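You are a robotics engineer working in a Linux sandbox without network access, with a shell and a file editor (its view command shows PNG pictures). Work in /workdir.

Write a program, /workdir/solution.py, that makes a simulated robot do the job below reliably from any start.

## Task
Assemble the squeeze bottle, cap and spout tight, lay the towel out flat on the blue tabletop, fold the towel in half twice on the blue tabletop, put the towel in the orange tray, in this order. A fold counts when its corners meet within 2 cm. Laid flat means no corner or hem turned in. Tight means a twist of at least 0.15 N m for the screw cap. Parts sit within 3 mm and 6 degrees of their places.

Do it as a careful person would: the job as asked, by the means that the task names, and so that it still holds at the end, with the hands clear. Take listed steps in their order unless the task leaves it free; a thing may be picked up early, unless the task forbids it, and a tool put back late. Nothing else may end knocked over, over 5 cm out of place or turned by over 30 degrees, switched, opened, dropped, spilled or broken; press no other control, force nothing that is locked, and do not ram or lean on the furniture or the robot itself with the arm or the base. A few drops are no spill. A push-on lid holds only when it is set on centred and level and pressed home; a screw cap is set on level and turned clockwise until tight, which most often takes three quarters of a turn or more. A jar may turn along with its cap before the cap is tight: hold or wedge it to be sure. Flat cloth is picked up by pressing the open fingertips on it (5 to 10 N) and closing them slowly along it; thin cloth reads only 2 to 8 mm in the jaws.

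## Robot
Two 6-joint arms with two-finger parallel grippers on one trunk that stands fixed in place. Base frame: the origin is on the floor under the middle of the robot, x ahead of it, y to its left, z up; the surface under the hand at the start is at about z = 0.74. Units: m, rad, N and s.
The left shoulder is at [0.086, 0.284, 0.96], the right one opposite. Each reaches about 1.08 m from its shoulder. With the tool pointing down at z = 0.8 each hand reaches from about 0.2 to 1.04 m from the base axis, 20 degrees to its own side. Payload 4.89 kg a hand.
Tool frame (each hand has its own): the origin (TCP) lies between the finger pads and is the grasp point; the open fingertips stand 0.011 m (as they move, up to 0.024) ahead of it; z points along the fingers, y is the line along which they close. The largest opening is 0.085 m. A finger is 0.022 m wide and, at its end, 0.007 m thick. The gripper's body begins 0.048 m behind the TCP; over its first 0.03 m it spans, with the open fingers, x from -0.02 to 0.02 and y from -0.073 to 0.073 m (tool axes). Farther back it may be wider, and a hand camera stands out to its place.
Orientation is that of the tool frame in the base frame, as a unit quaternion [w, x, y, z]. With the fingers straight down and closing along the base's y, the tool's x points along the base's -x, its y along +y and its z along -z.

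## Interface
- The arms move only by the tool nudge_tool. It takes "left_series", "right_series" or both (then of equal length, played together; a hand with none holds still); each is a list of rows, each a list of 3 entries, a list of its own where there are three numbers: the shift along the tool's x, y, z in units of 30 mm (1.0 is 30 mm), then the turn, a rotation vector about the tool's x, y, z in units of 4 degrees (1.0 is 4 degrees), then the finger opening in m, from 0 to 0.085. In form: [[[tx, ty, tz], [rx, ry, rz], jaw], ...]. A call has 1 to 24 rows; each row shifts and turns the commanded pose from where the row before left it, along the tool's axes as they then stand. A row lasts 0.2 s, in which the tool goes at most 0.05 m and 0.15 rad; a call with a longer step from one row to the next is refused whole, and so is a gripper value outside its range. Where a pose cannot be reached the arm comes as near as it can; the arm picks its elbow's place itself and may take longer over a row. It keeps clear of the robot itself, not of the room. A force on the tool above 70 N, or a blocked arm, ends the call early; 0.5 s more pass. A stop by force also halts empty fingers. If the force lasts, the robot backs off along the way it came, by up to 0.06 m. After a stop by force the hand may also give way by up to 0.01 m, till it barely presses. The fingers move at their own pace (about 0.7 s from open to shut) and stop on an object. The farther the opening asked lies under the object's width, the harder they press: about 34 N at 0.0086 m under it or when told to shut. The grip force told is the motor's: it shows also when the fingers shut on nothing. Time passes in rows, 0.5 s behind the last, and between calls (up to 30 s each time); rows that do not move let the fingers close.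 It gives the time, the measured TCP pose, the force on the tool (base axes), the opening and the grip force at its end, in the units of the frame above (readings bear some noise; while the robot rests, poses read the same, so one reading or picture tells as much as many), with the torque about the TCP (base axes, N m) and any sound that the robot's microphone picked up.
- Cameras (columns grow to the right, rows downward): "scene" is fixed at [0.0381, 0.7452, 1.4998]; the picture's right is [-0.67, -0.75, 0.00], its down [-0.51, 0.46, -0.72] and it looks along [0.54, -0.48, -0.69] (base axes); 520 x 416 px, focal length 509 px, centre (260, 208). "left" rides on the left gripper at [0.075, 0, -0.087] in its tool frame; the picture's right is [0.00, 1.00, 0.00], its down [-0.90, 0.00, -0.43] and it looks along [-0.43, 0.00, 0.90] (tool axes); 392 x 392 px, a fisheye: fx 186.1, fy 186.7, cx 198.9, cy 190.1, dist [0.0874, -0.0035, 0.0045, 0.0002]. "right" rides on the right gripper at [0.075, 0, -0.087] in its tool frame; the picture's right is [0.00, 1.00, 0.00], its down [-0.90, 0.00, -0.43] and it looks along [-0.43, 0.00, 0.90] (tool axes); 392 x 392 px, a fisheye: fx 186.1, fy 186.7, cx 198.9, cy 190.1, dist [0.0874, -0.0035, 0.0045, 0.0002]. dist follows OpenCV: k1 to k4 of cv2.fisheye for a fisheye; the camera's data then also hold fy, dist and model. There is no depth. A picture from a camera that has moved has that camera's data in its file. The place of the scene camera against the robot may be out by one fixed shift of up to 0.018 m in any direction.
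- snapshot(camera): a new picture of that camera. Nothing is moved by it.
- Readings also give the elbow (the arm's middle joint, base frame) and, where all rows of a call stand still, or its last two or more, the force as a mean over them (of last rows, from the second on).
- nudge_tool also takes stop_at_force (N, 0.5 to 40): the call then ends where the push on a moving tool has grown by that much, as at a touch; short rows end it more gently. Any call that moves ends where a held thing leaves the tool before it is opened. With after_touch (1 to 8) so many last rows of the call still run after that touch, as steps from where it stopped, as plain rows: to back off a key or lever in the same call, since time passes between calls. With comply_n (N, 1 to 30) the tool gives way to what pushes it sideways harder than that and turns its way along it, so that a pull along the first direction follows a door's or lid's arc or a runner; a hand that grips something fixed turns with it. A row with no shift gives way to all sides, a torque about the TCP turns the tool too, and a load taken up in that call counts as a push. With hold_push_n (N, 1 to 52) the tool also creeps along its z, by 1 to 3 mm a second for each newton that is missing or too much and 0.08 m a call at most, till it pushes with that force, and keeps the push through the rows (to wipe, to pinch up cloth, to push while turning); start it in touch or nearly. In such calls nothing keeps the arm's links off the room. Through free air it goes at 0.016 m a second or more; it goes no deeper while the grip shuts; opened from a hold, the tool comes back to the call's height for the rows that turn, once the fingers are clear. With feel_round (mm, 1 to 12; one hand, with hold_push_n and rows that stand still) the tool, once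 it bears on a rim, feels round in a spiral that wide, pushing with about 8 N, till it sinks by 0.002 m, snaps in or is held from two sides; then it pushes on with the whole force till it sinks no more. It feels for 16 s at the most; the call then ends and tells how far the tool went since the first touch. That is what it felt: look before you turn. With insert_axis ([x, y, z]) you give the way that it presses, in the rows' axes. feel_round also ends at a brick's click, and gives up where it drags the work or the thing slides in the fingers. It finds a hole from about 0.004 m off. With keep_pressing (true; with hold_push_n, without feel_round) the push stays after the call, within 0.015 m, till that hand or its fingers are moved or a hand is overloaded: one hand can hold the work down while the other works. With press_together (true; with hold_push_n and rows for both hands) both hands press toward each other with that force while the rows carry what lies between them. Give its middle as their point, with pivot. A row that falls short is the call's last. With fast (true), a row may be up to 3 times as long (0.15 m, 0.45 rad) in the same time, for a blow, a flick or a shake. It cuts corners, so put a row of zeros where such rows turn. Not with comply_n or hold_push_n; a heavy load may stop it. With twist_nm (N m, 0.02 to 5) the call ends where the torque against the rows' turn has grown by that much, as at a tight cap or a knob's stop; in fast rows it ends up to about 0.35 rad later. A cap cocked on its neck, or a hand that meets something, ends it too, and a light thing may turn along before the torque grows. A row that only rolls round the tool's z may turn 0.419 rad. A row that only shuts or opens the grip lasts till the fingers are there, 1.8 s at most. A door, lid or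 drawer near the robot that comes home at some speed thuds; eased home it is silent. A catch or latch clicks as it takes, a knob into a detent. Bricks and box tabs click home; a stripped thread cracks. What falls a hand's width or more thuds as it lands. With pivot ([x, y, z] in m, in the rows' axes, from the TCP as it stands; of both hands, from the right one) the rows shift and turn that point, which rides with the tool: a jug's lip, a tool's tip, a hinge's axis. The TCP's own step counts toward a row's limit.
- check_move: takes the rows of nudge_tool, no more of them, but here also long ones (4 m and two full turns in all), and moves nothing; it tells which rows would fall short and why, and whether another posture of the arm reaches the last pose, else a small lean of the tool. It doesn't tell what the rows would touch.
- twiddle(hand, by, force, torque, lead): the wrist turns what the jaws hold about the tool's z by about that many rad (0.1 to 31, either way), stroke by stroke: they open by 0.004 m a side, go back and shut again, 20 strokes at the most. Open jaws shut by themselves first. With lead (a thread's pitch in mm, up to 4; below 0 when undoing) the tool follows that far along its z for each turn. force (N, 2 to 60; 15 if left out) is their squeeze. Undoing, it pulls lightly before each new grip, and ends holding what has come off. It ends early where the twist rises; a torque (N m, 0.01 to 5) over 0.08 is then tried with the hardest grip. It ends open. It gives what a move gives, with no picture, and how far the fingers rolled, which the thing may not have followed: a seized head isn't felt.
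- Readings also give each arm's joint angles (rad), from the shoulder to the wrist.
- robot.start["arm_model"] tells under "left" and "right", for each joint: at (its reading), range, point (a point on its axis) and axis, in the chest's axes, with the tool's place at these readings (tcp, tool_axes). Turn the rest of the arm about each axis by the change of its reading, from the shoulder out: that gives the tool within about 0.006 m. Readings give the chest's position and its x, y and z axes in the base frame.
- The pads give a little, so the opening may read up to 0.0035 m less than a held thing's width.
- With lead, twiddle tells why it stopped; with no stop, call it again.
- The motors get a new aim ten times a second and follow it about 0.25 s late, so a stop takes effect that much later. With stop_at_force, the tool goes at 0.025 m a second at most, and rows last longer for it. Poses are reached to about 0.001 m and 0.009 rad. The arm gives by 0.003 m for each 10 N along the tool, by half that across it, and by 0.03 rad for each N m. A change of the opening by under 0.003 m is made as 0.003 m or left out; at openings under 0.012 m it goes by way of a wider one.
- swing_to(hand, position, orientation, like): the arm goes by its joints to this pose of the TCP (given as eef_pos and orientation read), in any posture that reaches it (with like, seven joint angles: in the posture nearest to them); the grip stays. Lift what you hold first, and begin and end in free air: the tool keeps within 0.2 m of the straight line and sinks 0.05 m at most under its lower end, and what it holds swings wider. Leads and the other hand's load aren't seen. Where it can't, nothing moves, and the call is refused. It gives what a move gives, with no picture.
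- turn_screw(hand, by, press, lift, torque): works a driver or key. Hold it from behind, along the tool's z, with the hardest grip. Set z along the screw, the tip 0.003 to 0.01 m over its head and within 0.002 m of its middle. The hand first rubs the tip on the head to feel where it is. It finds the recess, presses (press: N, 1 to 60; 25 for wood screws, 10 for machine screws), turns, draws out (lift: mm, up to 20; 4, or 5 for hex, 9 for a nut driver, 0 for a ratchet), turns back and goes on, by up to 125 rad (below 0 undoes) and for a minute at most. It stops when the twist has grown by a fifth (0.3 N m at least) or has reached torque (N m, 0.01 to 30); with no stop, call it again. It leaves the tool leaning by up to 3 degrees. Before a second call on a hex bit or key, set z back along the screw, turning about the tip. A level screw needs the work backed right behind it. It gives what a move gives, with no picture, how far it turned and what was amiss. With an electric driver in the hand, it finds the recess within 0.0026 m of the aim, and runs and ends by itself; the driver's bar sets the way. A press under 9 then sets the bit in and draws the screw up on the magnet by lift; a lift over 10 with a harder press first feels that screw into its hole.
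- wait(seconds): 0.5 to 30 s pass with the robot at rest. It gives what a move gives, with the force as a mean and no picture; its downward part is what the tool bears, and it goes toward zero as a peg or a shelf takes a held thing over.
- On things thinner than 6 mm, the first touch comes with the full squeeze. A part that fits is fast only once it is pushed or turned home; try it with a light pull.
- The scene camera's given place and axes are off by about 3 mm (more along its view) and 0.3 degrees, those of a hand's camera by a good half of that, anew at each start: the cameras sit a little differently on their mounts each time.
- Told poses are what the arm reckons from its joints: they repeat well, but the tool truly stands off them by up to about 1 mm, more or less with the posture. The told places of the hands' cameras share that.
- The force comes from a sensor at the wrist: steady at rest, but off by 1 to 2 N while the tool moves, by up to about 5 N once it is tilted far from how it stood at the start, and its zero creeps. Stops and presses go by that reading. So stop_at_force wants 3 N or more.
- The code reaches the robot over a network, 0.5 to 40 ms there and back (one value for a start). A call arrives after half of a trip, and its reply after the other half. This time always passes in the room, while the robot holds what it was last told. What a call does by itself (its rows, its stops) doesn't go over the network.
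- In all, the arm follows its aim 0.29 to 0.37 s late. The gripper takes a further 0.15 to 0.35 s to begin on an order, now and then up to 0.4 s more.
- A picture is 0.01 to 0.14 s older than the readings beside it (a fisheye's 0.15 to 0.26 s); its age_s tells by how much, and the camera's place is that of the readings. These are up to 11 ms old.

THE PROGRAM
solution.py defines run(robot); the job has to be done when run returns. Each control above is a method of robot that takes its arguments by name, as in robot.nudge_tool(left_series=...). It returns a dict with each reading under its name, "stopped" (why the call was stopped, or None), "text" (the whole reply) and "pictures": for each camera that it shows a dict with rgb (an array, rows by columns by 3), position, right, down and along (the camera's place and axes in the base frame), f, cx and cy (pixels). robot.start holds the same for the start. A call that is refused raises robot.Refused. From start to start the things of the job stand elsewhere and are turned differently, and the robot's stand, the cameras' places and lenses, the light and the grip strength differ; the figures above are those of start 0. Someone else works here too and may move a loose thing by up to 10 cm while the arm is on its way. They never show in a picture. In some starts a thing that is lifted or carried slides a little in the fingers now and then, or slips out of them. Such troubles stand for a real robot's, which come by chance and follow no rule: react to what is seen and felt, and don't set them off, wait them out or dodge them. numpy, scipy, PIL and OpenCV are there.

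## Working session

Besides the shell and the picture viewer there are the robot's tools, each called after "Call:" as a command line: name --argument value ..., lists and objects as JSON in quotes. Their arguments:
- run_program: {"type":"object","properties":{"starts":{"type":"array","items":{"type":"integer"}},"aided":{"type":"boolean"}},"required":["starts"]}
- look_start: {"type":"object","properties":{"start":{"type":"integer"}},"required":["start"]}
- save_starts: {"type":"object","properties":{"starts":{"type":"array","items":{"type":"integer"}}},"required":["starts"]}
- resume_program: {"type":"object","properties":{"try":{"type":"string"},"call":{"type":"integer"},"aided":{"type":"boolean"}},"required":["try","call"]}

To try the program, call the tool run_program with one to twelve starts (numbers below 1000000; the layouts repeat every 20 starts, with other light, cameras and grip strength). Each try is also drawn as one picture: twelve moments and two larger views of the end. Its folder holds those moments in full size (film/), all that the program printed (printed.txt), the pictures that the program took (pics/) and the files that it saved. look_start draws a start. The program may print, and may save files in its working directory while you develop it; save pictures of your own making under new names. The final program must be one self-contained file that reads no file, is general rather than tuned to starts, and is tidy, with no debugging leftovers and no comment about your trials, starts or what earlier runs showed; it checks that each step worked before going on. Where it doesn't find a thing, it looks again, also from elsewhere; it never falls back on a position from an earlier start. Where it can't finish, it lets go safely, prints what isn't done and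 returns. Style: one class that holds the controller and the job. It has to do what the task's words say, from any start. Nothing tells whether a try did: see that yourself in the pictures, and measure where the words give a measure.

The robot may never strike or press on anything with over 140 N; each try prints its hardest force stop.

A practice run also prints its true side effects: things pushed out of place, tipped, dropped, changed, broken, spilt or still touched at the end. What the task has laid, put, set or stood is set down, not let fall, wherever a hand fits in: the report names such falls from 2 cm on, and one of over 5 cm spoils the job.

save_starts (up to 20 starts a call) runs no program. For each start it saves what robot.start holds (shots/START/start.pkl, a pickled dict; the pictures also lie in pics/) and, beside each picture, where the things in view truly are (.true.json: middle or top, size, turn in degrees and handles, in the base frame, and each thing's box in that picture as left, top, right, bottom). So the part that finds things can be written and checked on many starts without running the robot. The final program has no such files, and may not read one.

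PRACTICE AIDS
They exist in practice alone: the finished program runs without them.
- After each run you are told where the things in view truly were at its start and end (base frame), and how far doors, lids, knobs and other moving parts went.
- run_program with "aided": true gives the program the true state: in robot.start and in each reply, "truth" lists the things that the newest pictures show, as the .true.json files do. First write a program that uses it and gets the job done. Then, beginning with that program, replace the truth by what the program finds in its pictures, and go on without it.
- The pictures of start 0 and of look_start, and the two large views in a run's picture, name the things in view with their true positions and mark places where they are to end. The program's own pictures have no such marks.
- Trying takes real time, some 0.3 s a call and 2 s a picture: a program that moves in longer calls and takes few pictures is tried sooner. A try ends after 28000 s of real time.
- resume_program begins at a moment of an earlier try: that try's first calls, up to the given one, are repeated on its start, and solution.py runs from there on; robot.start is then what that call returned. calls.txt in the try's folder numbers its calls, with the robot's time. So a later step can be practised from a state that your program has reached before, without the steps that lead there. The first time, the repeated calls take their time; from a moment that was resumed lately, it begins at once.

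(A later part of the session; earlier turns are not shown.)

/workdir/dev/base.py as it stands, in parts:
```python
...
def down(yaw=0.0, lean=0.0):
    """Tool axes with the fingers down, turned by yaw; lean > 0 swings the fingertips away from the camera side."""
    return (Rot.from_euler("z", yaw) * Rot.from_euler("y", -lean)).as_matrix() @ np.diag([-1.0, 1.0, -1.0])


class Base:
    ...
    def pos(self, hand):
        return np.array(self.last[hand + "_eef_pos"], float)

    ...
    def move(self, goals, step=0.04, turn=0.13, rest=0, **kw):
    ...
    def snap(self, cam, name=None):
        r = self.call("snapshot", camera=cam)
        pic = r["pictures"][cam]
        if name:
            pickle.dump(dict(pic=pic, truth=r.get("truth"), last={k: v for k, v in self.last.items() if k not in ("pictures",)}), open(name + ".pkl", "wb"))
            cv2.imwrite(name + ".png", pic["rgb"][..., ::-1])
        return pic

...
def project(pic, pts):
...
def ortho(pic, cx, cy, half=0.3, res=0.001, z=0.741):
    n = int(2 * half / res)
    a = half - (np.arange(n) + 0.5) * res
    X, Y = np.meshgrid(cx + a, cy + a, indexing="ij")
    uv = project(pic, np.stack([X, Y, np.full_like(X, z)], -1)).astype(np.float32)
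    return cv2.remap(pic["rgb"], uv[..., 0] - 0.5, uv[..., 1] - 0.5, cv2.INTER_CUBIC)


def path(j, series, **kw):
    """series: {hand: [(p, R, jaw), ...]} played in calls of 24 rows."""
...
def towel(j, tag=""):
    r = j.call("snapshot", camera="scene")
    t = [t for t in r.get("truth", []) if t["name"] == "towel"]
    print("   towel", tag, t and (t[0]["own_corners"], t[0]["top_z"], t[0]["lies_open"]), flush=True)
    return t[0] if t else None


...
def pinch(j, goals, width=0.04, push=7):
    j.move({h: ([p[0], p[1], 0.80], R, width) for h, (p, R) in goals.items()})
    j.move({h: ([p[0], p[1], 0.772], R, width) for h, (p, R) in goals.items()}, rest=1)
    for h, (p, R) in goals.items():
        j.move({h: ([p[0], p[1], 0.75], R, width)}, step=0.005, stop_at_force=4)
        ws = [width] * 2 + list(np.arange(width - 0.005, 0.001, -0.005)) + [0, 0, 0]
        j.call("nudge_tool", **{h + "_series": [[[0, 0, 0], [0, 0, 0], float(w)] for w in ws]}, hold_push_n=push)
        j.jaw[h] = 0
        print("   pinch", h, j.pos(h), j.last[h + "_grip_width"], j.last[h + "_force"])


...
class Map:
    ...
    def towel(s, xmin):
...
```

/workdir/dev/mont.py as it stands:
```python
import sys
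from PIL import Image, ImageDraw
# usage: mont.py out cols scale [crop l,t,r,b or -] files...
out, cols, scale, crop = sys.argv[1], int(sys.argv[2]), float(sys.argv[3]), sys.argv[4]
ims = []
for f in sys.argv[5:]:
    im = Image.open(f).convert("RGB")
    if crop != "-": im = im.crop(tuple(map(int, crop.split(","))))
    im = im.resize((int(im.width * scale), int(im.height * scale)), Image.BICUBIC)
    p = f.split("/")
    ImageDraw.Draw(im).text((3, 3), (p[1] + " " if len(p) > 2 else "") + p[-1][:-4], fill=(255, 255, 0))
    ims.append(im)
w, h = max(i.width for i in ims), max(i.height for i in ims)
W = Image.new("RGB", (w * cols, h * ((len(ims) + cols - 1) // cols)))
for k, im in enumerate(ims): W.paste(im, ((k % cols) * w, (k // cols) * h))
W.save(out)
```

Call:
run_program --starts '[1,2,8,11,13,16]' --aided true

```text
start 1: the program crashed; ended at 36 s after 17 calls; force stops 0; side effects: wu cloth is still touched; picture: runs/008_start1/film.png
truly, at the start (base frame, m): squeeze bottle middle [0.709, 0.279, 0.804], turned -47.0 degrees; dip tube middle [0.813, 0.19, 0.806], turned -91.0 degrees; screw cap middle [0.541, 0.322, 0.752], turned -48.0 degrees; spout middle [0.808, 0.135, 0.806], turned -91.0 degrees; towel middle [0.66, -0.019, 0.758], its own corners [[0.591, -0.079, 0.741], [0.664, -0.137, 0.741], [0.642, 0.078, 0.741], [0.619, 0.098, 0.741]], 26% lying open; blue tabletop top [0.77, -0.05, 0.74], turned 90.0 degrees; tray top [0.66, -0.415, 0.744], turned -90.0 degrees; orange tray middle [0.66, -0.415, 0.757], turned -90.0 degrees; dip tube holder middle [0.813, 0.166, 0.765], turned -91.0 degrees
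truly, at the end (base frame, m): squeeze bottle middle [0.709, 0.279, 0.804], turned -47.0 degrees; dip tube middle [0.813, 0.19, 0.806], turned -91.0 degrees; screw cap middle [0.541, 0.322, 0.752], turned -48.0 degrees; spout middle [0.808, 0.135, 0.806], turned -91.0 degrees; towel middle [0.833, -0.054, 1.042], its own corners [[0.79, -0.178, 1.086], [0.782, -0.221, 0.958], [0.794, 0.093, 0.927], [0.8, 0.06, 1.049]], 21% lying open; blue tabletop top [0.77, -0.05, 0.74], turned 90.0 degrees; tray top [0.66, -0.415, 0.744], turned -90.0 degrees; dip tube holder middle [0.813, 0.166, 0.765], turned -91.0 degrees; squeeze bottle leaflet middle [0.984, 0.247, 0.873], turned -93.0 degrees; washed small beaker middle [1.028, -0.22, 0.776], turned -99.0 degrees; washed small beaker middle [1.04, -0.15, 0.776], turned -110.0 degrees; washed medium beaker middle [1.04, -0.31, 0.787], turned -88.0 degrees
   pinch left [0.6136 0.039  0.7704] 0.0043 [1.2, 1.6, 7.7]
   pinch right [ 0.5837 -0.1049  0.7676] 0.0029 [0.2, 1.6, 7.1]
span 0.2181
   towel hang ([[0.631, -0.18, 1.084], [0.632, -0.224, 0.954], [0.65, 0.1, 0.926], [0.647, 0.063, 1.05]], 1.124, 0.23)
Traceback (most recent call last):
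  File "solution.py", line 267, in run
    glide(j, [both(tx + 0.03, yc, w, 1.12), both(tx + 0.03, yc, w, 1.07), both(tx - 0.06, yc, w, 1.0), both(x1, yc, w, 0.85), both(x1 + 0.03, yc, w - 0.05, 0.775)])
    ~~~~~^^^^^^^^^^^^^^^^^^^^^^^^^^^^^^^^^^^^^^^^^^^^^^^^^^^^^^^^^^^^^^^^^^^^^^^^^^^^^^^^^^^^^^^^^^^^^^^^^^^^^^^^^^^^^^^^^^^^^^^^^^^^^^^^^^^^^^^^^^^^^^^^^^^^^^^^^^^
  File "solution.py", line 238, in glide
    return path(j, S)
  File "solution.py", line 109, in path
    r = j.call("nudge_tool", **{h + "_series": j.rows(h, s[k:k + 24]) for h, s in series.items()}, **kw)
  File "solution.py", line 35, in call
    r = getattr(self.robot, name)(**kw)
Refused: row 1 steps farther than a row can; nothing moved

start 2: the program ran to its end; ended at 91 s after 46 calls; force stops 0; side effects: none; picture: runs/008_start2/film.png
truly, at the start (base frame, m): squeeze bottle middle [0.644, 0.335, 0.804], turned -56.0 degrees; dip tube middle [0.761, 0.293, 0.806], turned -125.0 degrees; screw cap middle [0.47, 0.34, 0.752], turned -121.0 degrees; spout middle [0.727, 0.251, 0.806], turned -125.0 degrees; towel middle [0.616, 0.037, 0.759], its own corners [[0.534, 0.012, 0.741], [0.553, -0.058, 0.752], [0.684, 0.139, 0.741], [0.577, 0.173, 0.741]], 29% lying open; blue tabletop top [0.72, 0.0, 0.74], turned 90.0 degrees; tray top [0.61, -0.365, 0.744], turned -90.0 degrees; dip tube holder middle [0.747, 0.273, 0.765], turned -125.0 degrees; orange tray middle [0.61, -0.365, 0.757], turned -90.0 degrees
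truly, at the end (base frame, m): squeeze bottle middle [0.644, 0.335, 0.804], turned -56.0 degrees; dip tube middle [0.761, 0.293, 0.806], turned -125.0 degrees; screw cap middle [0.47, 0.34, 0.752], turned -121.0 degrees; spout middle [0.727, 0.251, 0.806], turned -125.0 degrees; towel middle [0.462, -0.047, 0.744], its own corners [[0.508, -0.21, 0.741], [0.536, -0.258, 0.78], [0.62, 0.133, 0.741], [0.395, 0.162, 0.741]], 63% lying open; blue tabletop top [0.72, 0.0, 0.74], turned 90.0 degrees; tray top [0.61, -0.365, 0.744], turned -90.0 degrees; squeeze bottle leaflet middle [0.941, 0.162, 0.873], turned -89.0 degrees; dip tube holder middle [0.747, 0.273, 0.765], turned -125.0 degrees; washed small beaker middle [0.99, -0.1, 0.776], turned -110.0 degrees; washed small beaker middle [0.978, -0.17, 0.776], turned -99.0 degrees; orange tray middle [0.61, -0.365, 0.757], turned -90.0 degrees
   pinch left [0.6045 0.1534 0.7667] 0.0049 [-1.2, 0.5, 7.6]
   pinch right [ 0.5145 -0.0033  0.7691] 0.0084 [-0.8, 1.6, 7.5]
span 0.2944
   towel hang ([[0.605, -0.144, 1.09], [0.579, -0.16, 0.893], [0.621, 0.186, 0.931], [0.596, 0.134, 1.03]], 1.13, 0.15)
   towel released ([[0.449, -0.1, 0.748], [0.571, -0.188, 0.741], [0.556, 0.171, 0.741], [0.417, 0.138, 0.741]], 0.798, 0.5)
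   pinch left [0.4315 0.142  0.7673] 0.0017 [0.5, -0.1, 8.0]
   pinch right [ 0.4449 -0.1852  0.7696] 0.002 [1.3, 0.6, 7.4]
span 0.4219
   towel hang ([[0.569, -0.189, 0.956], [0.598, -0.254, 0.997], [0.6, 0.111, 0.878], [0.583, 0.189, 1.084]], 1.107, 0.17)
   towel released ([[0.508, -0.21, 0.741], [0.536, -0.258, 0.78], [0.62, 0.133, 0.741], [0.395, 0.162, 0.741]], 0.785, 0.63)

start 8: the program ran to its end; ended at 117 s after 51 calls; force stops 1, the hardest at 75 N; side effects: none; picture: runs/008_start8/film.png
truly, at the start (base frame, m): squeeze bottle middle [0.769, 0.507, 0.804], turned -169.0 degrees; dip tube middle [0.853, 0.354, 0.806], turned -82.0 degrees; screw cap middle [0.878, 0.471, 0.752], turned 98.0 degrees; spout middle [0.856, 0.299, 0.806], turned -82.0 degrees; towel middle [0.715, 0.13, 0.758], its own corners [[0.654, 0.076, 0.741], [0.708, 0.01, 0.742], [0.744, 0.239, 0.741], [0.645, 0.209, 0.741]], 27% lying open; blue tabletop top [0.77, 0.05, 0.74], turned 90.0 degrees; tray top [0.66, -0.315, 0.744], turned -90.0 degrees; orange tray middle [0.66, -0.315, 0.757], turned -90.0 degrees
truly, at the end (base frame, m): squeeze bottle middle [0.769, 0.507, 0.804], turned -169.0 degrees; dip tube middle [0.853, 0.353, 0.806], turned -82.0 degrees; screw cap middle [0.878, 0.471, 0.752], turned 98.0 degrees; spout middle [0.856, 0.299, 0.806], turned -82.0 degrees; towel middle [0.66, 0.264, 0.753], its own corners [[0.462, 0.287, 0.741], [0.661, 0.273, 0.747], [0.691, 0.159, 0.741], [0.726, 0.303, 0.741]], 30% lying open; blue tabletop top [0.77, 0.05, 0.74], turned 90.0 degrees; tray top [0.66, -0.307, 0.744], turned -93.0 degrees; squeeze bottle leaflet middle [1.008, 0.218, 0.873], turned -91.0 degrees; dip tube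 holder middle [0.856, 0.33, 0.765], turned -82.0 degrees; washed small beaker middle [1.04, -0.05, 0.776], turned -110.0 degrees; orange tray middle [0.66, -0.307, 0.757], turned -93.0 degrees; washed small beaker middle [1.028, -0.12, 0.776], turned -99.0 degrees
   pinch left [0.6735 0.2228 0.767 ] 0.0 [0.7, -2.1, 7.0]
   pinch right [0.6359 0.0596 0.7661] 0.004 [-0.5, -0.2, 7.4]
span 0.4713
   towel hang ([[0.649, -0.204, 1.094], [0.643, -0.233, 0.924], [0.718, -0.132, 0.742], [0.599, -0.204, 0.777]], 1.129, 0.12)
   towel released ([[0.472, -0.149, 0.741], [0.609, -0.206, 0.746], [0.763, -0.159, 0.741], [0.721, -0.182, 0.741]], 0.805, 0.27)
   pinch left [ 0.4694 -0.1604  0.7654] 0.0045 [-0.4, -1.1, 6.3]
   pinch right [ 0.5085 -0.2602  0.7984] 0.0 [-1.7, -0.5, 6.0]
span 0.4718
   towel hang ([[0.643, 0.276, 1.096], [0.624, 0.304, 0.863], [0.704, 0.131, 0.741], [0.656, 0.321, 0.799]], 1.13, 0.13)
   towel released ([[0.462, 0.287, 0.741], [0.661, 0.273, 0.747], [0.691, 0.159, 0.741], [0.726, 0.303, 0.741]], 0.787, 0.3)

start 11: the program crashed; ended at 44 s after 17 calls; force stops 0; side effects: wu cloth is still touched; picture: runs/008_start11/film.png
truly, at the start (base frame, m): squeeze bottle middle [0.563, 0.45, 0.804], turned 16.0 degrees; dip tube middle [0.825, 0.409, 0.806], turned -76.0 degrees; screw cap middle [0.699, 0.416, 0.752], turned -53.0 degrees; spout middle [0.835, 0.355, 0.806], turned -76.0 degrees; towel middle [0.66, 0.14, 0.759], its own corners [[0.598, 0.081, 0.741], [0.662, 0.02, 0.753], [0.663, 0.249, 0.741], [0.582, 0.251, 0.741]], 23% lying open; blue tabletop top [0.77, 0.1, 0.74], turned 90.0 degrees; tray top [0.66, -0.265, 0.744], turned -90.0 degrees; dip tube holder middle [0.831, 0.385, 0.765], turned -76.0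 degrees
truly, at the end (base frame, m): squeeze bottle middle [0.563, 0.45, 0.804], turned 16.0 degrees; dip tube middle [0.825, 0.409, 0.806], turned -76.0 degrees; screw cap middle [0.699, 0.416, 0.752], turned -53.0 degrees; spout middle [0.835, 0.355, 0.806], turned -76.0 degrees; towel middle [0.821, 0.101, 1.003], its own corners [[0.799, -0.031, 1.07], [0.788, -0.059, 0.846], [0.792, 0.27, 0.925], [0.765, 0.23, 1.039]], 17% lying open; blue tabletop top [0.77, 0.1, 0.74], turned 90.0 degrees; tray top [0.66, -0.265, 0.744], turned -90.0 degrees; squeeze bottle leaflet middle [1.003, 0.352, 0.873], turned -94.0 degrees; dip tube holder middle [0.831, 0.385, 0.765], turned -76.0 degrees; washed small beaker middle [1.028, -0.07, 0.776], turned -99.0 degrees; washed small beaker middle [1.04, 0.0, 0.776], turned -110.0 degrees; washed medium beaker middle [1.04, -0.16, 0.787], turned -88.0 degrees
   pinch left [0.6164 0.1871 0.7696] 0.0067 [0.9, -0.7, 7.0]
   pinch right [0.5864 0.0514 0.7678] 0.0067 [-0.9, 1.1, 6.8]
span 0.2392
   towel hang ([[0.651, -0.034, 1.068], [0.65, -0.061, 0.843], [0.632, 0.275, 0.925], [0.606, 0.232, 1.038]], 1.109, 0.16)
Traceback (most recent call last):
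  File "solution.py", line 267, in run
    glide(j, [both(tx + 0.03, yc, w, 1.12), both(tx + 0.03, yc, w, 1.07), both(tx - 0.06, yc, w, 1.0), both(x1, yc, w, 0.85), both(x1 + 0.03, yc, w - 0.05, 0.775)])
    ~~~~~^^^^^^^^^^^^^^^^^^^^^^^^^^^^^^^^^^^^^^^^^^^^^^^^^^^^^^^^^^^^^^^^^^^^^^^^^^^^^^^^^^^^^^^^^^^^^^^^^^^^^^^^^^^^^^^^^^^^^^^^^^^^^^^^^^^^^^^^^^^^^^^^^^^^^^^^^^^
  File "solution.py", line 238, in glide
    return path(j, S)
  File "solution.py", line 109, in path
    r = j.call("nudge_tool", **{h + "_series": j.rows(h, s[k:k + 24]) for h, s in series.items()}, **kw)
  File "solution.py", line 35, in call
    r = getattr(self.robot, name)(**kw)
Refused: row 1 steps farther than a row can; nothing moved

start 13: the program ran to its end; ended at 104 s after 46 calls; force stops 0; side effects: none; picture: runs/008_start13/film.png
truly, at the start (base frame, m): squeeze bottle middle [0.606, 0.296, 0.804], turned 128.0 degrees; dip tube middle [0.806, 0.298, 0.806], turned -103.0 degrees; screw cap middle [0.717, 0.259, 0.752], turned 17.0 degrees; spout middle [0.79, 0.246, 0.806], turned -103.0 degrees; towel middle [0.679, 0.034, 0.758], its own corners [[0.578, 0.003, 0.741], [0.64, -0.066, 0.741], [0.734, 0.152, 0.741], [0.671, 0.176, 0.741]], 26% lying open; blue tabletop top [0.77, -0.05, 0.74], turned 90.0 degrees; tray top [0.66, -0.415, 0.744], turned -90.0 degrees; dip tube holder middle [0.8, 0.275, 0.765], turned -103.0 degrees; orange tray middle [0.66, -0.415, 0.757], turned -90.0 degrees; squeeze bottle leaflet middle [0.985, 0.183, 0.873], turned -96.0 degrees; lens tissues carton middle [0.89, 0.54, 0.757], turned -93.0 degrees
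truly, at the end (base frame, m): squeeze bottle middle [0.606, 0.296, 0.804], turned 128.0 degrees; dip tube middle [0.806, 0.298, 0.806], turned -103.0 degrees; screw cap middle [0.717, 0.259, 0.752], turned 17.0 degrees; spout middle [0.79, 0.246, 0.806], turned -103.0 degrees; towel middle [0.554, -0.073, 0.743], its own corners [[0.407, -0.248, 0.753], [0.623, -0.297, 0.741], [0.757, 0.098, 0.741], [0.474, 0.137, 0.741]], 87% lying open; blue tabletop top [0.77, -0.05, 0.74], turned 90.0 degrees; tray top [0.66, -0.415, 0.744], turned -90.0 degrees; squeeze bottle leaflet middle [0.985, 0.183, 0.873], turned -96.0 degrees; washed small beaker middle [1.04, -0.15, 0.776], turned -110.0 degrees; dip tube holder middle [0.8, 0.275, 0.765], turned -103.0 degrees; washed small beaker middle [1.028, -0.22, 0.776], turned -99.0 degrees; orange tray middle [0.66, -0.415, 0.757], turned -90.0 degrees
   pinch left [0.6877 0.1478 0.7664] 0.0032 [0.5, -0.9, 6.1]
   pinch right [ 0.5975 -0.0242  0.7681] 0.006 [-0.1, -1.1, 7.5]
span 0.34450000000000003
   towel hang ([[0.613, -0.222, 1.089], [0.631, -0.235, 0.857], [0.665, 0.171, 0.911], [0.626, 0.123, 1.086]], 1.123, 0.15)
   towel released ([[0.445, -0.188, 0.746], [0.646, -0.266, 0.741], [0.635, 0.166, 0.741], [0.466, 0.095, 0.75]], 0.796, 0.6)
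   pinch left [0.4423 0.0859 0.7659] 0.002 [0.3, -0.7, 7.5]
   pinch right [ 0.4635 -0.2275  0.7668] 0.004 [-0.1, 0.9, 5.9]
span 0.35760000000000003
   towel hang ([[0.611, -0.246, 1.067], [0.632, -0.288, 0.93], [0.711, 0.09, 0.812], [0.67, 0.13, 1.101]], 1.113, 0.21)
   towel released ([[0.407, -0.248, 0.753], [0.623, -0.297, 0.741], [0.757, 0.098, 0.741], [0.474, 0.137, 0.741]], 0.769, 0.87)

start 16: the program ran to its end; ended at 104 s after 46 calls; force stops 0; side effects: none; picture: runs/008_start16/film.png
truly, at the start (base frame, m): squeeze bottle middle [0.542, 0.478, 0.804], turned 86.0 degrees; dip tube middle [0.705, 0.334, 0.806], turned -99.0 degrees; screw cap middle [0.521, 0.327, 0.752], turned 121.0 degrees; spout middle [0.693, 0.281, 0.806], turned -99.0 degrees; towel middle [0.616, 0.048, 0.759], its own corners [[0.533, 0.008, 0.741], [0.573, -0.058, 0.741], [0.649, 0.158, 0.741], [0.578, 0.179, 0.741]], 27% lying open; blue tabletop top [0.67, 0.05, 0.74], turned 90.0 degrees; tray top [0.56, -0.315, 0.744], turned -90.0 degrees; dip tube holder middle [0.701, 0.311, 0.765], turned -99.0 degrees; squeeze bottle leaflet middle [0.886, 0.255, 0.873], turned -97.0 degrees
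truly, at the end (base frame, m): squeeze bottle middle [0.542, 0.478, 0.804], turned 86.0 degrees; dip tube middle [0.705, 0.334, 0.806], turned -99.0 degrees; screw cap middle [0.521, 0.327, 0.752], turned 121.0 degrees; spout middle [0.693, 0.281, 0.806], turned -99.0 degrees; towel middle [0.428, 0.036, 0.745], its own corners [[0.334, -0.141, 0.749], [0.518, -0.202, 0.741], [0.601, 0.226, 0.743], [0.334, 0.228, 0.741]], 74% lying open; blue tabletop top [0.67, 0.05, 0.74], turned 90.0 degrees; tray top [0.56, -0.315, 0.744], turned -90.0 degrees; dip tube holder middle [0.701, 0.311, 0.765], turned -99.0 degrees; squeeze bottle leaflet middle [0.886, 0.255, 0.873], turned -97.0 degrees; washed small beaker middle [0.94, -0.05, 0.776], turned -110.0 degrees; washed small beaker middle [0.928, -0.12, 0.776], turned -99.0 degrees; orange tray middle [0.56, -0.315, 0.757], turned -90.0 degrees
   pinch left [0.5499 0.1211 0.7655] 0.0031 [-0.2, -0.7, 6.6]
   pinch right [ 0.5272 -0.0255  0.7681] 0.0089 [0.0, 0.1, 7.4]
span 0.21899999999999997
   towel hang ([[0.547, -0.088, 1.068], [0.571, -0.113, 0.861], [0.63, 0.18, 0.853], [0.558, 0.145, 1.049]], 1.135, 0.15)
   towel released ([[0.358, -0.056, 0.752], [0.531, -0.16, 0.741], [0.626, 0.184, 0.741], [0.345, 0.14, 0.741]], 0.801, 0.52)
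   pinch left [0.3652 0.171  0.7666] 0.0072 [0.1, -0.1, 6.6]
   pinch right [ 0.3659 -0.0938  0.7665] 0.0079 [-0.1, -0.9, 5.6]
span 0.3927
   towel hang ([[0.526, -0.147, 1.082], [0.569, -0.205, 0.954], [0.594, 0.218, 0.866], [0.533, 0.213, 1.083]], 1.12, 0.16)
   towel released ([[0.334, -0.141, 0.749], [0.518, -0.202, 0.741], [0.601, 0.226, 0.743], [0.334, 0.228, 0.741]], 0.768, 0.74)
```

```bash
cd /workdir; python3 dev/mont.py tmp/z.png 3 0.9 - runs/008_start{2,13,16}/m[012].png runs/008_start{1,8,11}/m0.png; cat runs/008_start1/calls.txt | tail -4
```

```text
13 31.4 s nudge_tool
14 33.3 s nudge_tool
15 33.4 s snapshot
16 35.8 s nudge_tool
```

View /workdir/tmp/z.png

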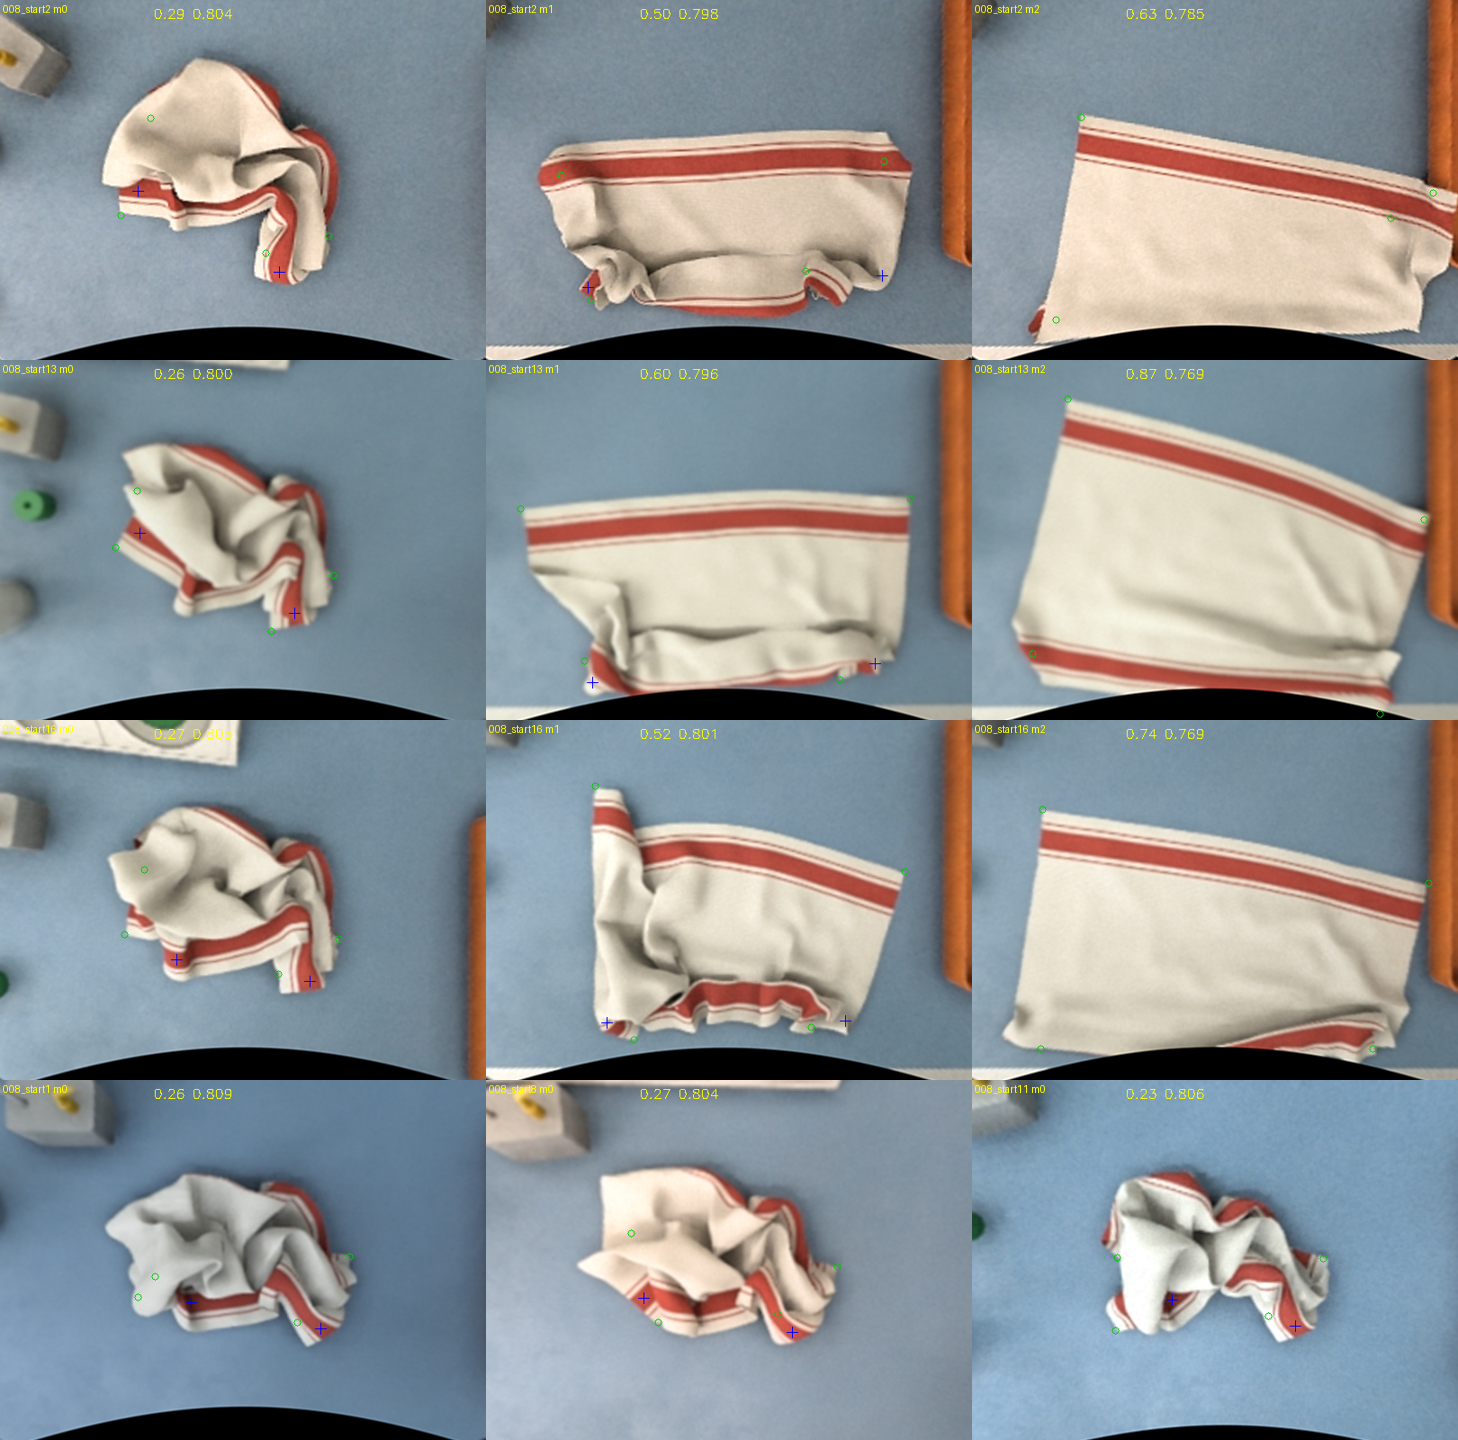

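```bash
cd /workdir
grep -n snapshot runs/008_start13/calls.txt
cat > dev/e7.py <<'EOF'

def run(robot):
    j = Base(robot)
    oc = np.array(towel(j)["own_corners"])
    j.move({"right": ([0.45, -0.45, 1.0], down())})
    y0 = oc[2, 1] - 0.009
    R = down(-np.pi / 2)
    for k, (w, bite, push) in enumerate([(0.03, 0.014, 7), (0.03, 0.022, 7), (0.02, 0.024, 7), (0.03, 0.034, 7), (0.014, 0.018, 7), (0.02, 0.010, 7)]):
        y = y0 - 0.075 * k
        j.move({"left": ([oc[2, 0], y - 0.04, 0.83], R, 0.085)}, rest=2)
        m = Map(j.snap("left"), (oc[2, 0], y), half=0.08, res=0.0005)
        col = m.notblue[:, 150:170].mean(1) > 0.5
        i = 319
        i = next(i for i in range(100, 319) if col[i:i + 20].all())
        hx = m.X[i, 0]
        p = np.array([hx + w / 2 - bite, y])
        pinch(j, {"left": (p, R)}, width=w, push=push)
        j.snap("left", "v%d_a" % k)
        j.move({"left": (j.pos("left") + [-0.005, 0, 0.04],)}, rest=1)
        print(k, w, bite, round(hx, 4), j.last["left_grip_width"])
        j.snap("left", "v%d_b" % k)
        j.move({"left": ([p[0] - 0.004, p[1], 0.768],)}, rest=1)
        path(j, {"left": [(j.pos("left") + np.array([1, 0, 0]) * o / 2, R, o) for o in [0.012, 0.02, 0.03, 0.03, 0.03, 0.03]]})
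        j.move({"left": (j.pos("left") + [-0.015, 0, 0.03],)}, rest=1)
        j.snap("left", "v%d_c" % k)
EOF
cat dev/base.py dev/e7.py > solution.py
```

```text
2:2 2.5 s snapshot
15:15 41.2 s snapshot
19:19 52.3 s snapshot
20:20 52.3 s snapshot
22:22 53.6 s snapshot
24:24 56.0 s snapshot
37:37 89.5 s snapshot
41:41 100.0 s snapshot
42:42 100.0 s snapshot
44:44 101.3 s snapshot
46:46 104.0 s snapshot
```

Call:
resume_program --try "008_start13" --call 24 --aided true

```text
start 13: the program ran to its end; ended at 148 s after 80 calls; force stops 0; side effects: none; picture: runs/009_start13/film.png
truly, at the start (base frame, m): squeeze bottle middle [0.606, 0.296, 0.804], turned 128.0 degrees; dip tube middle [0.806, 0.298, 0.806], turned -103.0 degrees; screw cap middle [0.717, 0.259, 0.752], turned 17.0 degrees; spout middle [0.79, 0.246, 0.806], turned -103.0 degrees; towel middle [0.679, 0.034, 0.758], its own corners [[0.578, 0.003, 0.741], [0.64, -0.066, 0.741], [0.734, 0.152, 0.741], [0.671, 0.176, 0.741]], 26% lying open; blue tabletop top [0.77, -0.05, 0.74], turned 90.0 degrees; tray top [0.66, -0.415, 0.744], turned -90.0 degrees; dip tube holder middle [0.8, 0.275, 0.765], turned -103.0 degrees; orange tray middle [0.66, -0.415, 0.757], turned -90.0 degrees; squeeze bottle leaflet middle [0.985, 0.183, 0.873], turned -96.0 degrees; lens tissues carton middle [0.89, 0.54, 0.757], turned -93.0 degrees
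truly, at the end (base frame, m): squeeze bottle middle [0.606, 0.296, 0.804], turned 128.0 degrees; dip tube middle [0.806, 0.298, 0.806], turned -103.0 degrees; screw cap middle [0.717, 0.259, 0.752], turned 17.0 degrees; spout middle [0.79, 0.246, 0.806], turned -103.0 degrees; towel middle [0.532, -0.061, 0.747], its own corners [[0.443, -0.192, 0.743], [0.663, -0.26, 0.741], [0.655, 0.156, 0.741], [0.477, 0.098, 0.741]], 62% lying open; blue tabletop top [0.77, -0.05, 0.74], turned 90.0 degrees; tray top [0.66, -0.415, 0.744], turned -90.0 degrees; orange tray middle [0.66, -0.415, 0.757], turned -90.0 degrees; washed small beaker middle [1.028, -0.22, 0.776], turned -99.0 degrees; stoppers carton middle [0.92, -0.5, 0.767], turned -84.0 degrees; washed small beaker middle [1.04, -0.15, 0.776], turned -110.0 degrees; washed medium beaker middle [1.04, -0.31, 0.787], turned -88.0 degrees; washed medium beaker middle [1.028, -0.4, 0.787], turned -77.0 degrees
   towel  ([[0.445, -0.188, 0.746], [0.646, -0.266, 0.741], [0.635, 0.166, 0.741], [0.466, 0.095, 0.749]], 0.796, 0.6)
   pinch left [0.6388 0.1566 0.7655] 0.0 [-1.7, 0.5, 6.9]
0 0.03 0.014 0.6372 0.0
   pinch left [0.6244 0.0815 0.766 ] 0.0084 [-0.4, 0.0, 7.5]
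1 0.03 0.022 0.6312 0.0016
   pinch left [0.6171 0.0066 0.7654] 0.0 [1.1, -0.6, 6.9]
2 0.02 0.024 0.6302 0.0
   pinch left [ 0.6165 -0.0683  0.7652] 0.0 [0.3, -0.5, 6.2]
3 0.03 0.034 0.6348 0.0
   pinch left [ 0.6277 -0.1433  0.7652] 0.0 [0.4, -0.3, 7.4]
4 0.014 0.018 0.6378 0.0
   pinch left [ 0.6525 -0.2185  0.7655] 0.0 [-1.8, 0.9, 7.9]
5 0.02 0.01 0.6522 0.0
```

```bash
cd /workdir; R=runs/009_start13; python3 dev/mont.py tmp/z.png 6 1.7 125,140,275,290 $R/v?_a.png $R/v?_b.png $R/v?_c.png
```

```text
(no output)
```

View /workdir/tmp/z.png

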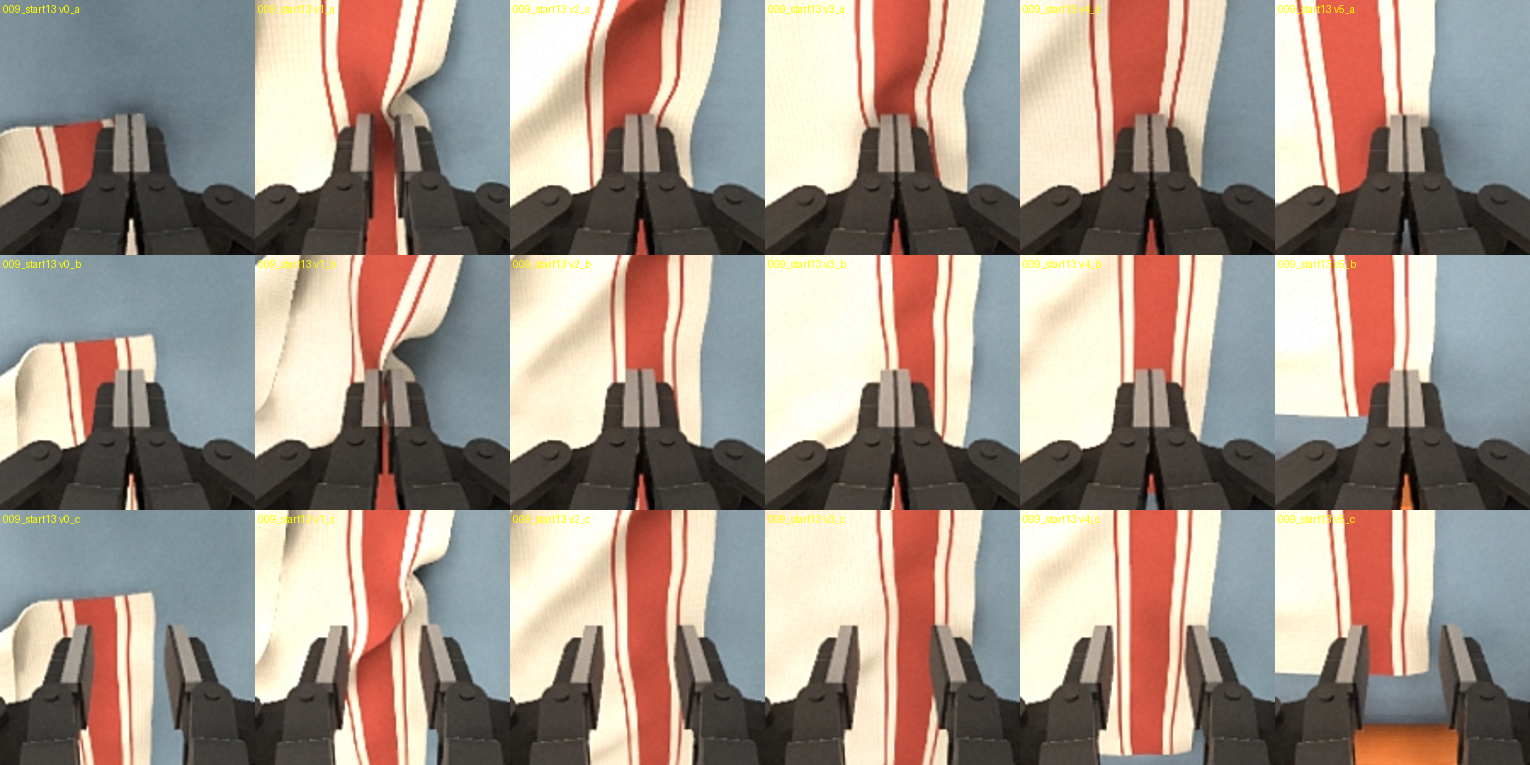

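```bash
cd /workdir && sed -i 's/enumerate(\[(0.03, 0.014, 7).*\]):/enumerate([(0.04, 0.032, 7), (0.05, 0.04, 7), (0.05, 0.054, 7), (0.07, 0.074, 7), (0.04, 0.022, 10), (0.04, 0.032, 7)]):/; s/y = y0 - 0.075 \* k/y = y0 - 0.0826 * k/; s/\[0.012, 0.02, 0.03, 0.03, 0.03, 0.03\]/[0.012, 0.02, 0.03, 0.04, 0.05, 0.05, 0.05]/' dev/e7.py && sed -i 's/        print("   pinch", h/        print("   pinch", h[0], j.last[h + "_grip_width"]) if 1 else print("   pinch", h/' dev/base.py && cat dev/base.py dev/e7.py > solution.py
```

```text
(no output)
```

Call:
resume_program --try "008_start13" --call 24 --aided true

```text
start 13: the program ran to its end; ended at 177 s after 80 calls; force stops 0; side effects: none; picture: runs/010_start13/film.png
truly, at the start (base frame, m): squeeze bottle middle [0.606, 0.296, 0.804], turned 128.0 degrees; dip tube middle [0.806, 0.298, 0.806], turned -103.0 degrees; screw cap middle [0.717, 0.259, 0.752], turned 17.0 degrees; spout middle [0.79, 0.246, 0.806], turned -103.0 degrees; towel middle [0.679, 0.034, 0.758], its own corners [[0.578, 0.003, 0.741], [0.64, -0.066, 0.741], [0.734, 0.152, 0.741], [0.671, 0.176, 0.741]], 26% lying open; blue tabletop top [0.77, -0.05, 0.74], turned 90.0 degrees; tray top [0.66, -0.415, 0.744], turned -90.0 degrees; dip tube holder middle [0.8, 0.275, 0.765], turned -103.0 degrees; orange tray middle [0.66, -0.415, 0.757], turned -90.0 degrees; squeeze bottle leaflet middle [0.985, 0.183, 0.873], turned -96.0 degrees; lens tissues carton middle [0.89, 0.54, 0.757], turned -93.0 degrees
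truly, at the end (base frame, m): squeeze bottle middle [0.606, 0.296, 0.804], turned 128.0 degrees; dip tube middle [0.806, 0.298, 0.806], turned -103.0 degrees; screw cap middle [0.717, 0.259, 0.752], turned 17.0 degrees; spout middle [0.79, 0.246, 0.806], turned -103.0 degrees; towel middle [0.553, -0.06, 0.748], its own corners [[0.423, -0.209, 0.746], [0.711, -0.235, 0.741], [0.681, 0.152, 0.741], [0.5, 0.093, 0.741]], 64% lying open; blue tabletop top [0.77, -0.05, 0.74], turned 90.0 degrees; tray top [0.66, -0.415, 0.744], turned -90.0 degrees; orange tray middle [0.66, -0.415, 0.757], turned -90.0 degrees; stoppers carton middle [0.92, -0.5, 0.767], turned -84.0 degrees; washed small beaker middle [1.028, -0.22, 0.776], turned -99.0 degrees; washed medium beaker middle [1.04, -0.31, 0.787], turned -88.0 degrees; washed medium beaker middle [1.028, -0.4, 0.787], turned -77.0 degrees; washed small beaker middle [1.04, -0.15, 0.776], turned -110.0 degrees
   towel  ([[0.445, -0.188, 0.746], [0.646, -0.266, 0.741], [0.635, 0.166, 0.741], [0.466, 0.095, 0.749]], 0.796, 0.6)
   pinch l 0.0028
0 0.04 0.032 0.6372 0.0028
   pinch l 0.0028
1 0.05 0.04 0.6348 0.0024
   pinch l 0.0036
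2 0.05 0.054 0.6592 0.0028
   pinch l 0.0024
3 0.07 0.074 0.6462 0.0024
   pinch l 0.0088
4 0.04 0.022 0.6647 0.002
   pinch l 0.0016
5 0.04 0.032 0.6202 0.0016
```

```bash
cd /workdir; R=runs/010_start13; python3 dev/mont.py tmp/z.png 6 1.7 125,140,275,290 $R/v?_a.png $R/v?_b.png $R/v?_c.png
```

```text
(no output)
```

View /workdir/tmp/z.png

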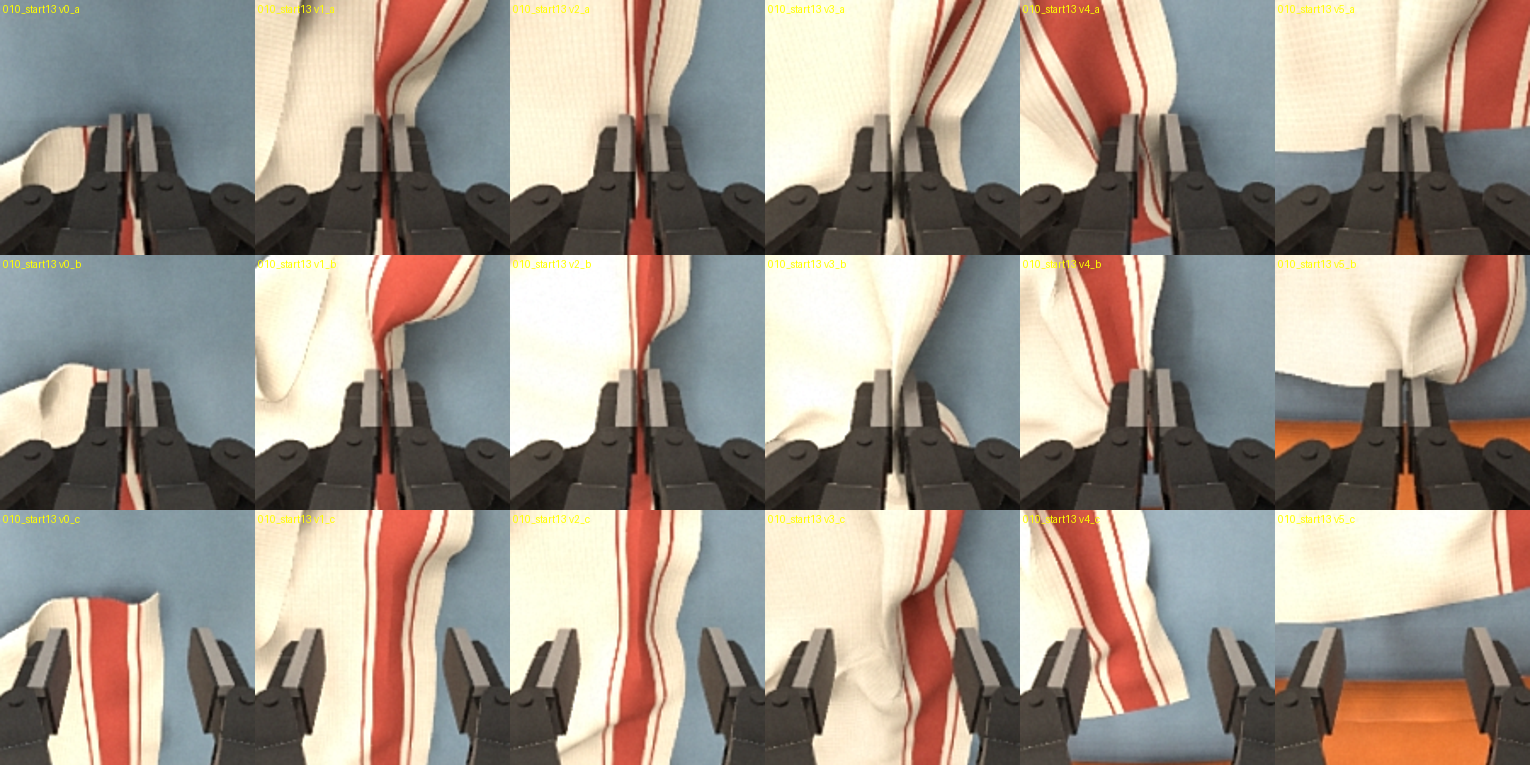

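```bash
cd /workdir
cat > dev/v2.py <<'EOF'
import sys; sys.path.insert(0,'dev')
from base import *
import glob
np.set_printoptions(precision=2,suppress=True,linewidth=200)
for s in range(0,20):
    d=pickle.load(open(glob.glob(f'runs/00[45]_start{s}/towel.pkl')[0],'rb'))
    T={t['name']:t for t in d['truth']}
    c=T['towel']['centre']; pic=d['pic']
    tx,ty,_=T['blue tabletop']['top'] if 'blue tabletop' in T else (0,0,0)
    o=ortho(pic,c[0],c[1],0.1,0.001,0.745).reshape(-1,3).astype(float)
    def f(o):
        L=np.log(o+6); return np.stack([L[:,0]-L[:,2],L[:,1]-L[:,2],L.mean(1)],-1)
    X,Y=np.meshgrid(np.arange(tx-0.33,tx+0.05,0.005),np.arange(ty-0.24,ty+0.5,0.005))
    uv=project(pic,np.stack([X,Y,X*0+0.74],-1)).reshape(-1,2).astype(int)
    uv=uv[(uv>=0).all(1)&(uv<392).all(1)]
    t=f(cv2.GaussianBlur(pic['rgb'],(0,0),1)[uv[:,1],uv[:,0]].astype(float)); t=t[t[:,2]>4.3]
    m=np.median(t,0); F=f(o)-m
    white=F[(F[:,2]>0.1)&(F[:,0]>0.2)&(F[:,0]-F[:,1]<0.5)]; red=F[F[:,0]-F[:,1]>0.7]
    u=project(pic,[tx-0.11,ty-0.32,0.745]).astype(int); tr=f(pic['rgb'][u[1],max(u[0],0)][None].astype(float))[0]-m
    tt=t[:,0]-m[0]
    print(s,'tab',m,np.percentile(tt[tt<0.25],[1,97]),'white',np.median(white,0),'red',np.median(red,0),'tray',tr)
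EOF
python3 dev/v2.py
```

```text
0 tab [-0.28 -0.13  5.15] [-0.05  0.21] white [0.34 0.16 0.35] red [ 1.17  0.25 -0.49] tray [ 1.42  0.72 -0.27]
1 tab [-0.36 -0.16  4.95] [-0.06  0.18] white [0.37 0.18 0.34] red [ 1.17  0.23 -0.5 ] tray [ 1.47  0.73 -0.32]
2 tab [-0.15 -0.06  5.04] [-0.06  0.22] white [0.35 0.17 0.34] red [ 1.19  0.26 -0.47] tray [ 1.49  0.73 -0.33]
3 tab [-0.34 -0.14  5.15] [-0.06  0.12] white [0.35 0.16 0.36] red [ 1.17  0.23 -0.5 ] tray [ 1.42  0.7  -0.25]
4 tab [-0.26 -0.11  5.1 ] [-0.06  0.2 ] white [0.35 0.17 0.32] red [ 1.18  0.25 -0.55] tray [ 1.46  0.75 -0.28]
5 tab [-0.24 -0.11  5.14] [-0.06  0.21] white [0.34 0.17 0.35] red [ 1.18  0.25 -0.53] tray [ 1.42  0.72 -0.28]
6 tab [-0.16 -0.06  5.26] [-0.07  0.22] white [0.3  0.17 0.24] red [ 1.17  0.25 -0.44] tray [ 1.42  0.71 -0.41]
7 tab [-0.24 -0.09  5.17] [-0.05  0.18] white [0.36 0.17 0.3 ] red [ 1.21  0.26 -0.64] tray [ 1.47  0.75 -0.28]
8 tab [-0.15 -0.07  5.13] [-0.05  0.18] white [0.34 0.17 0.29] red [ 1.18  0.26 -0.55] tray [ 1.49  0.77 -0.39]
9 tab [-0.24 -0.1   4.99] [-0.06  0.16] white [0.36 0.17 0.35] red [ 1.21  0.25 -0.59] tray [ 1.46  0.73 -0.31]
10 tab [-0.14 -0.03  5.1 ] [-0.05  0.1 ] white [0.37 0.18 0.32] red [ 1.22  0.27 -0.55] tray [ 1.5   0.77 -0.27]
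11 tab [-0.33 -0.13  5.25] [-0.05  0.15] white [0.33 0.14 0.31] red [ 1.16  0.25 -0.48] tray [ 1.49  0.79 -0.26]
12 tab [-0.31 -0.12  4.96] [-0.05  0.08] white [0.38 0.18 0.42] red [ 1.22  0.25 -0.6 ] tray [ 1.51  0.74 -0.31]
13 tab [-0.22 -0.08  4.95] [-0.06  0.17] white [0.36 0.18 0.34] red [ 1.18  0.25 -0.46] tray [ 1.52  0.77 -0.36]
14 tab [-0.26 -0.11  5.07] [-0.05  0.07] white [0.38 0.18 0.33] red [ 1.22  0.26 -0.6 ] tray [ 1.51  0.76 -0.31]
15 tab [-0.24 -0.07  5.13] [-0.06  0.22] white [0.32 0.15 0.4 ] red [ 1.17  0.25 -0.51] tray [ 1.5   0.77 -0.36]
16 tab [-0.22 -0.08  5.07] [-0.06  0.18] white [0.35 0.17 0.31] red [ 1.19  0.25 -0.6 ] tray [ 1.43  0.71 -0.35]
17 tab [-0.25 -0.09  5.03] [-0.06  0.06] white [0.36 0.17 0.35] red [ 1.2   0.25 -0.51] tray [ 1.48  0.74 -0.31]
18 tab [-0.21 -0.07  5.06] [-0.06  0.21] white [0.35 0.17 0.36] red [ 1.21  0.26 -0.54] tray [ 1.49  0.76 -0.28]
19 tab [-0.2  -0.07  5.  ] [-0.05  0.14] white [0.36 0.18 0.38] red [ 1.21  0.26 -0.46] tray [ 1.48  0.74 -0.28]
```

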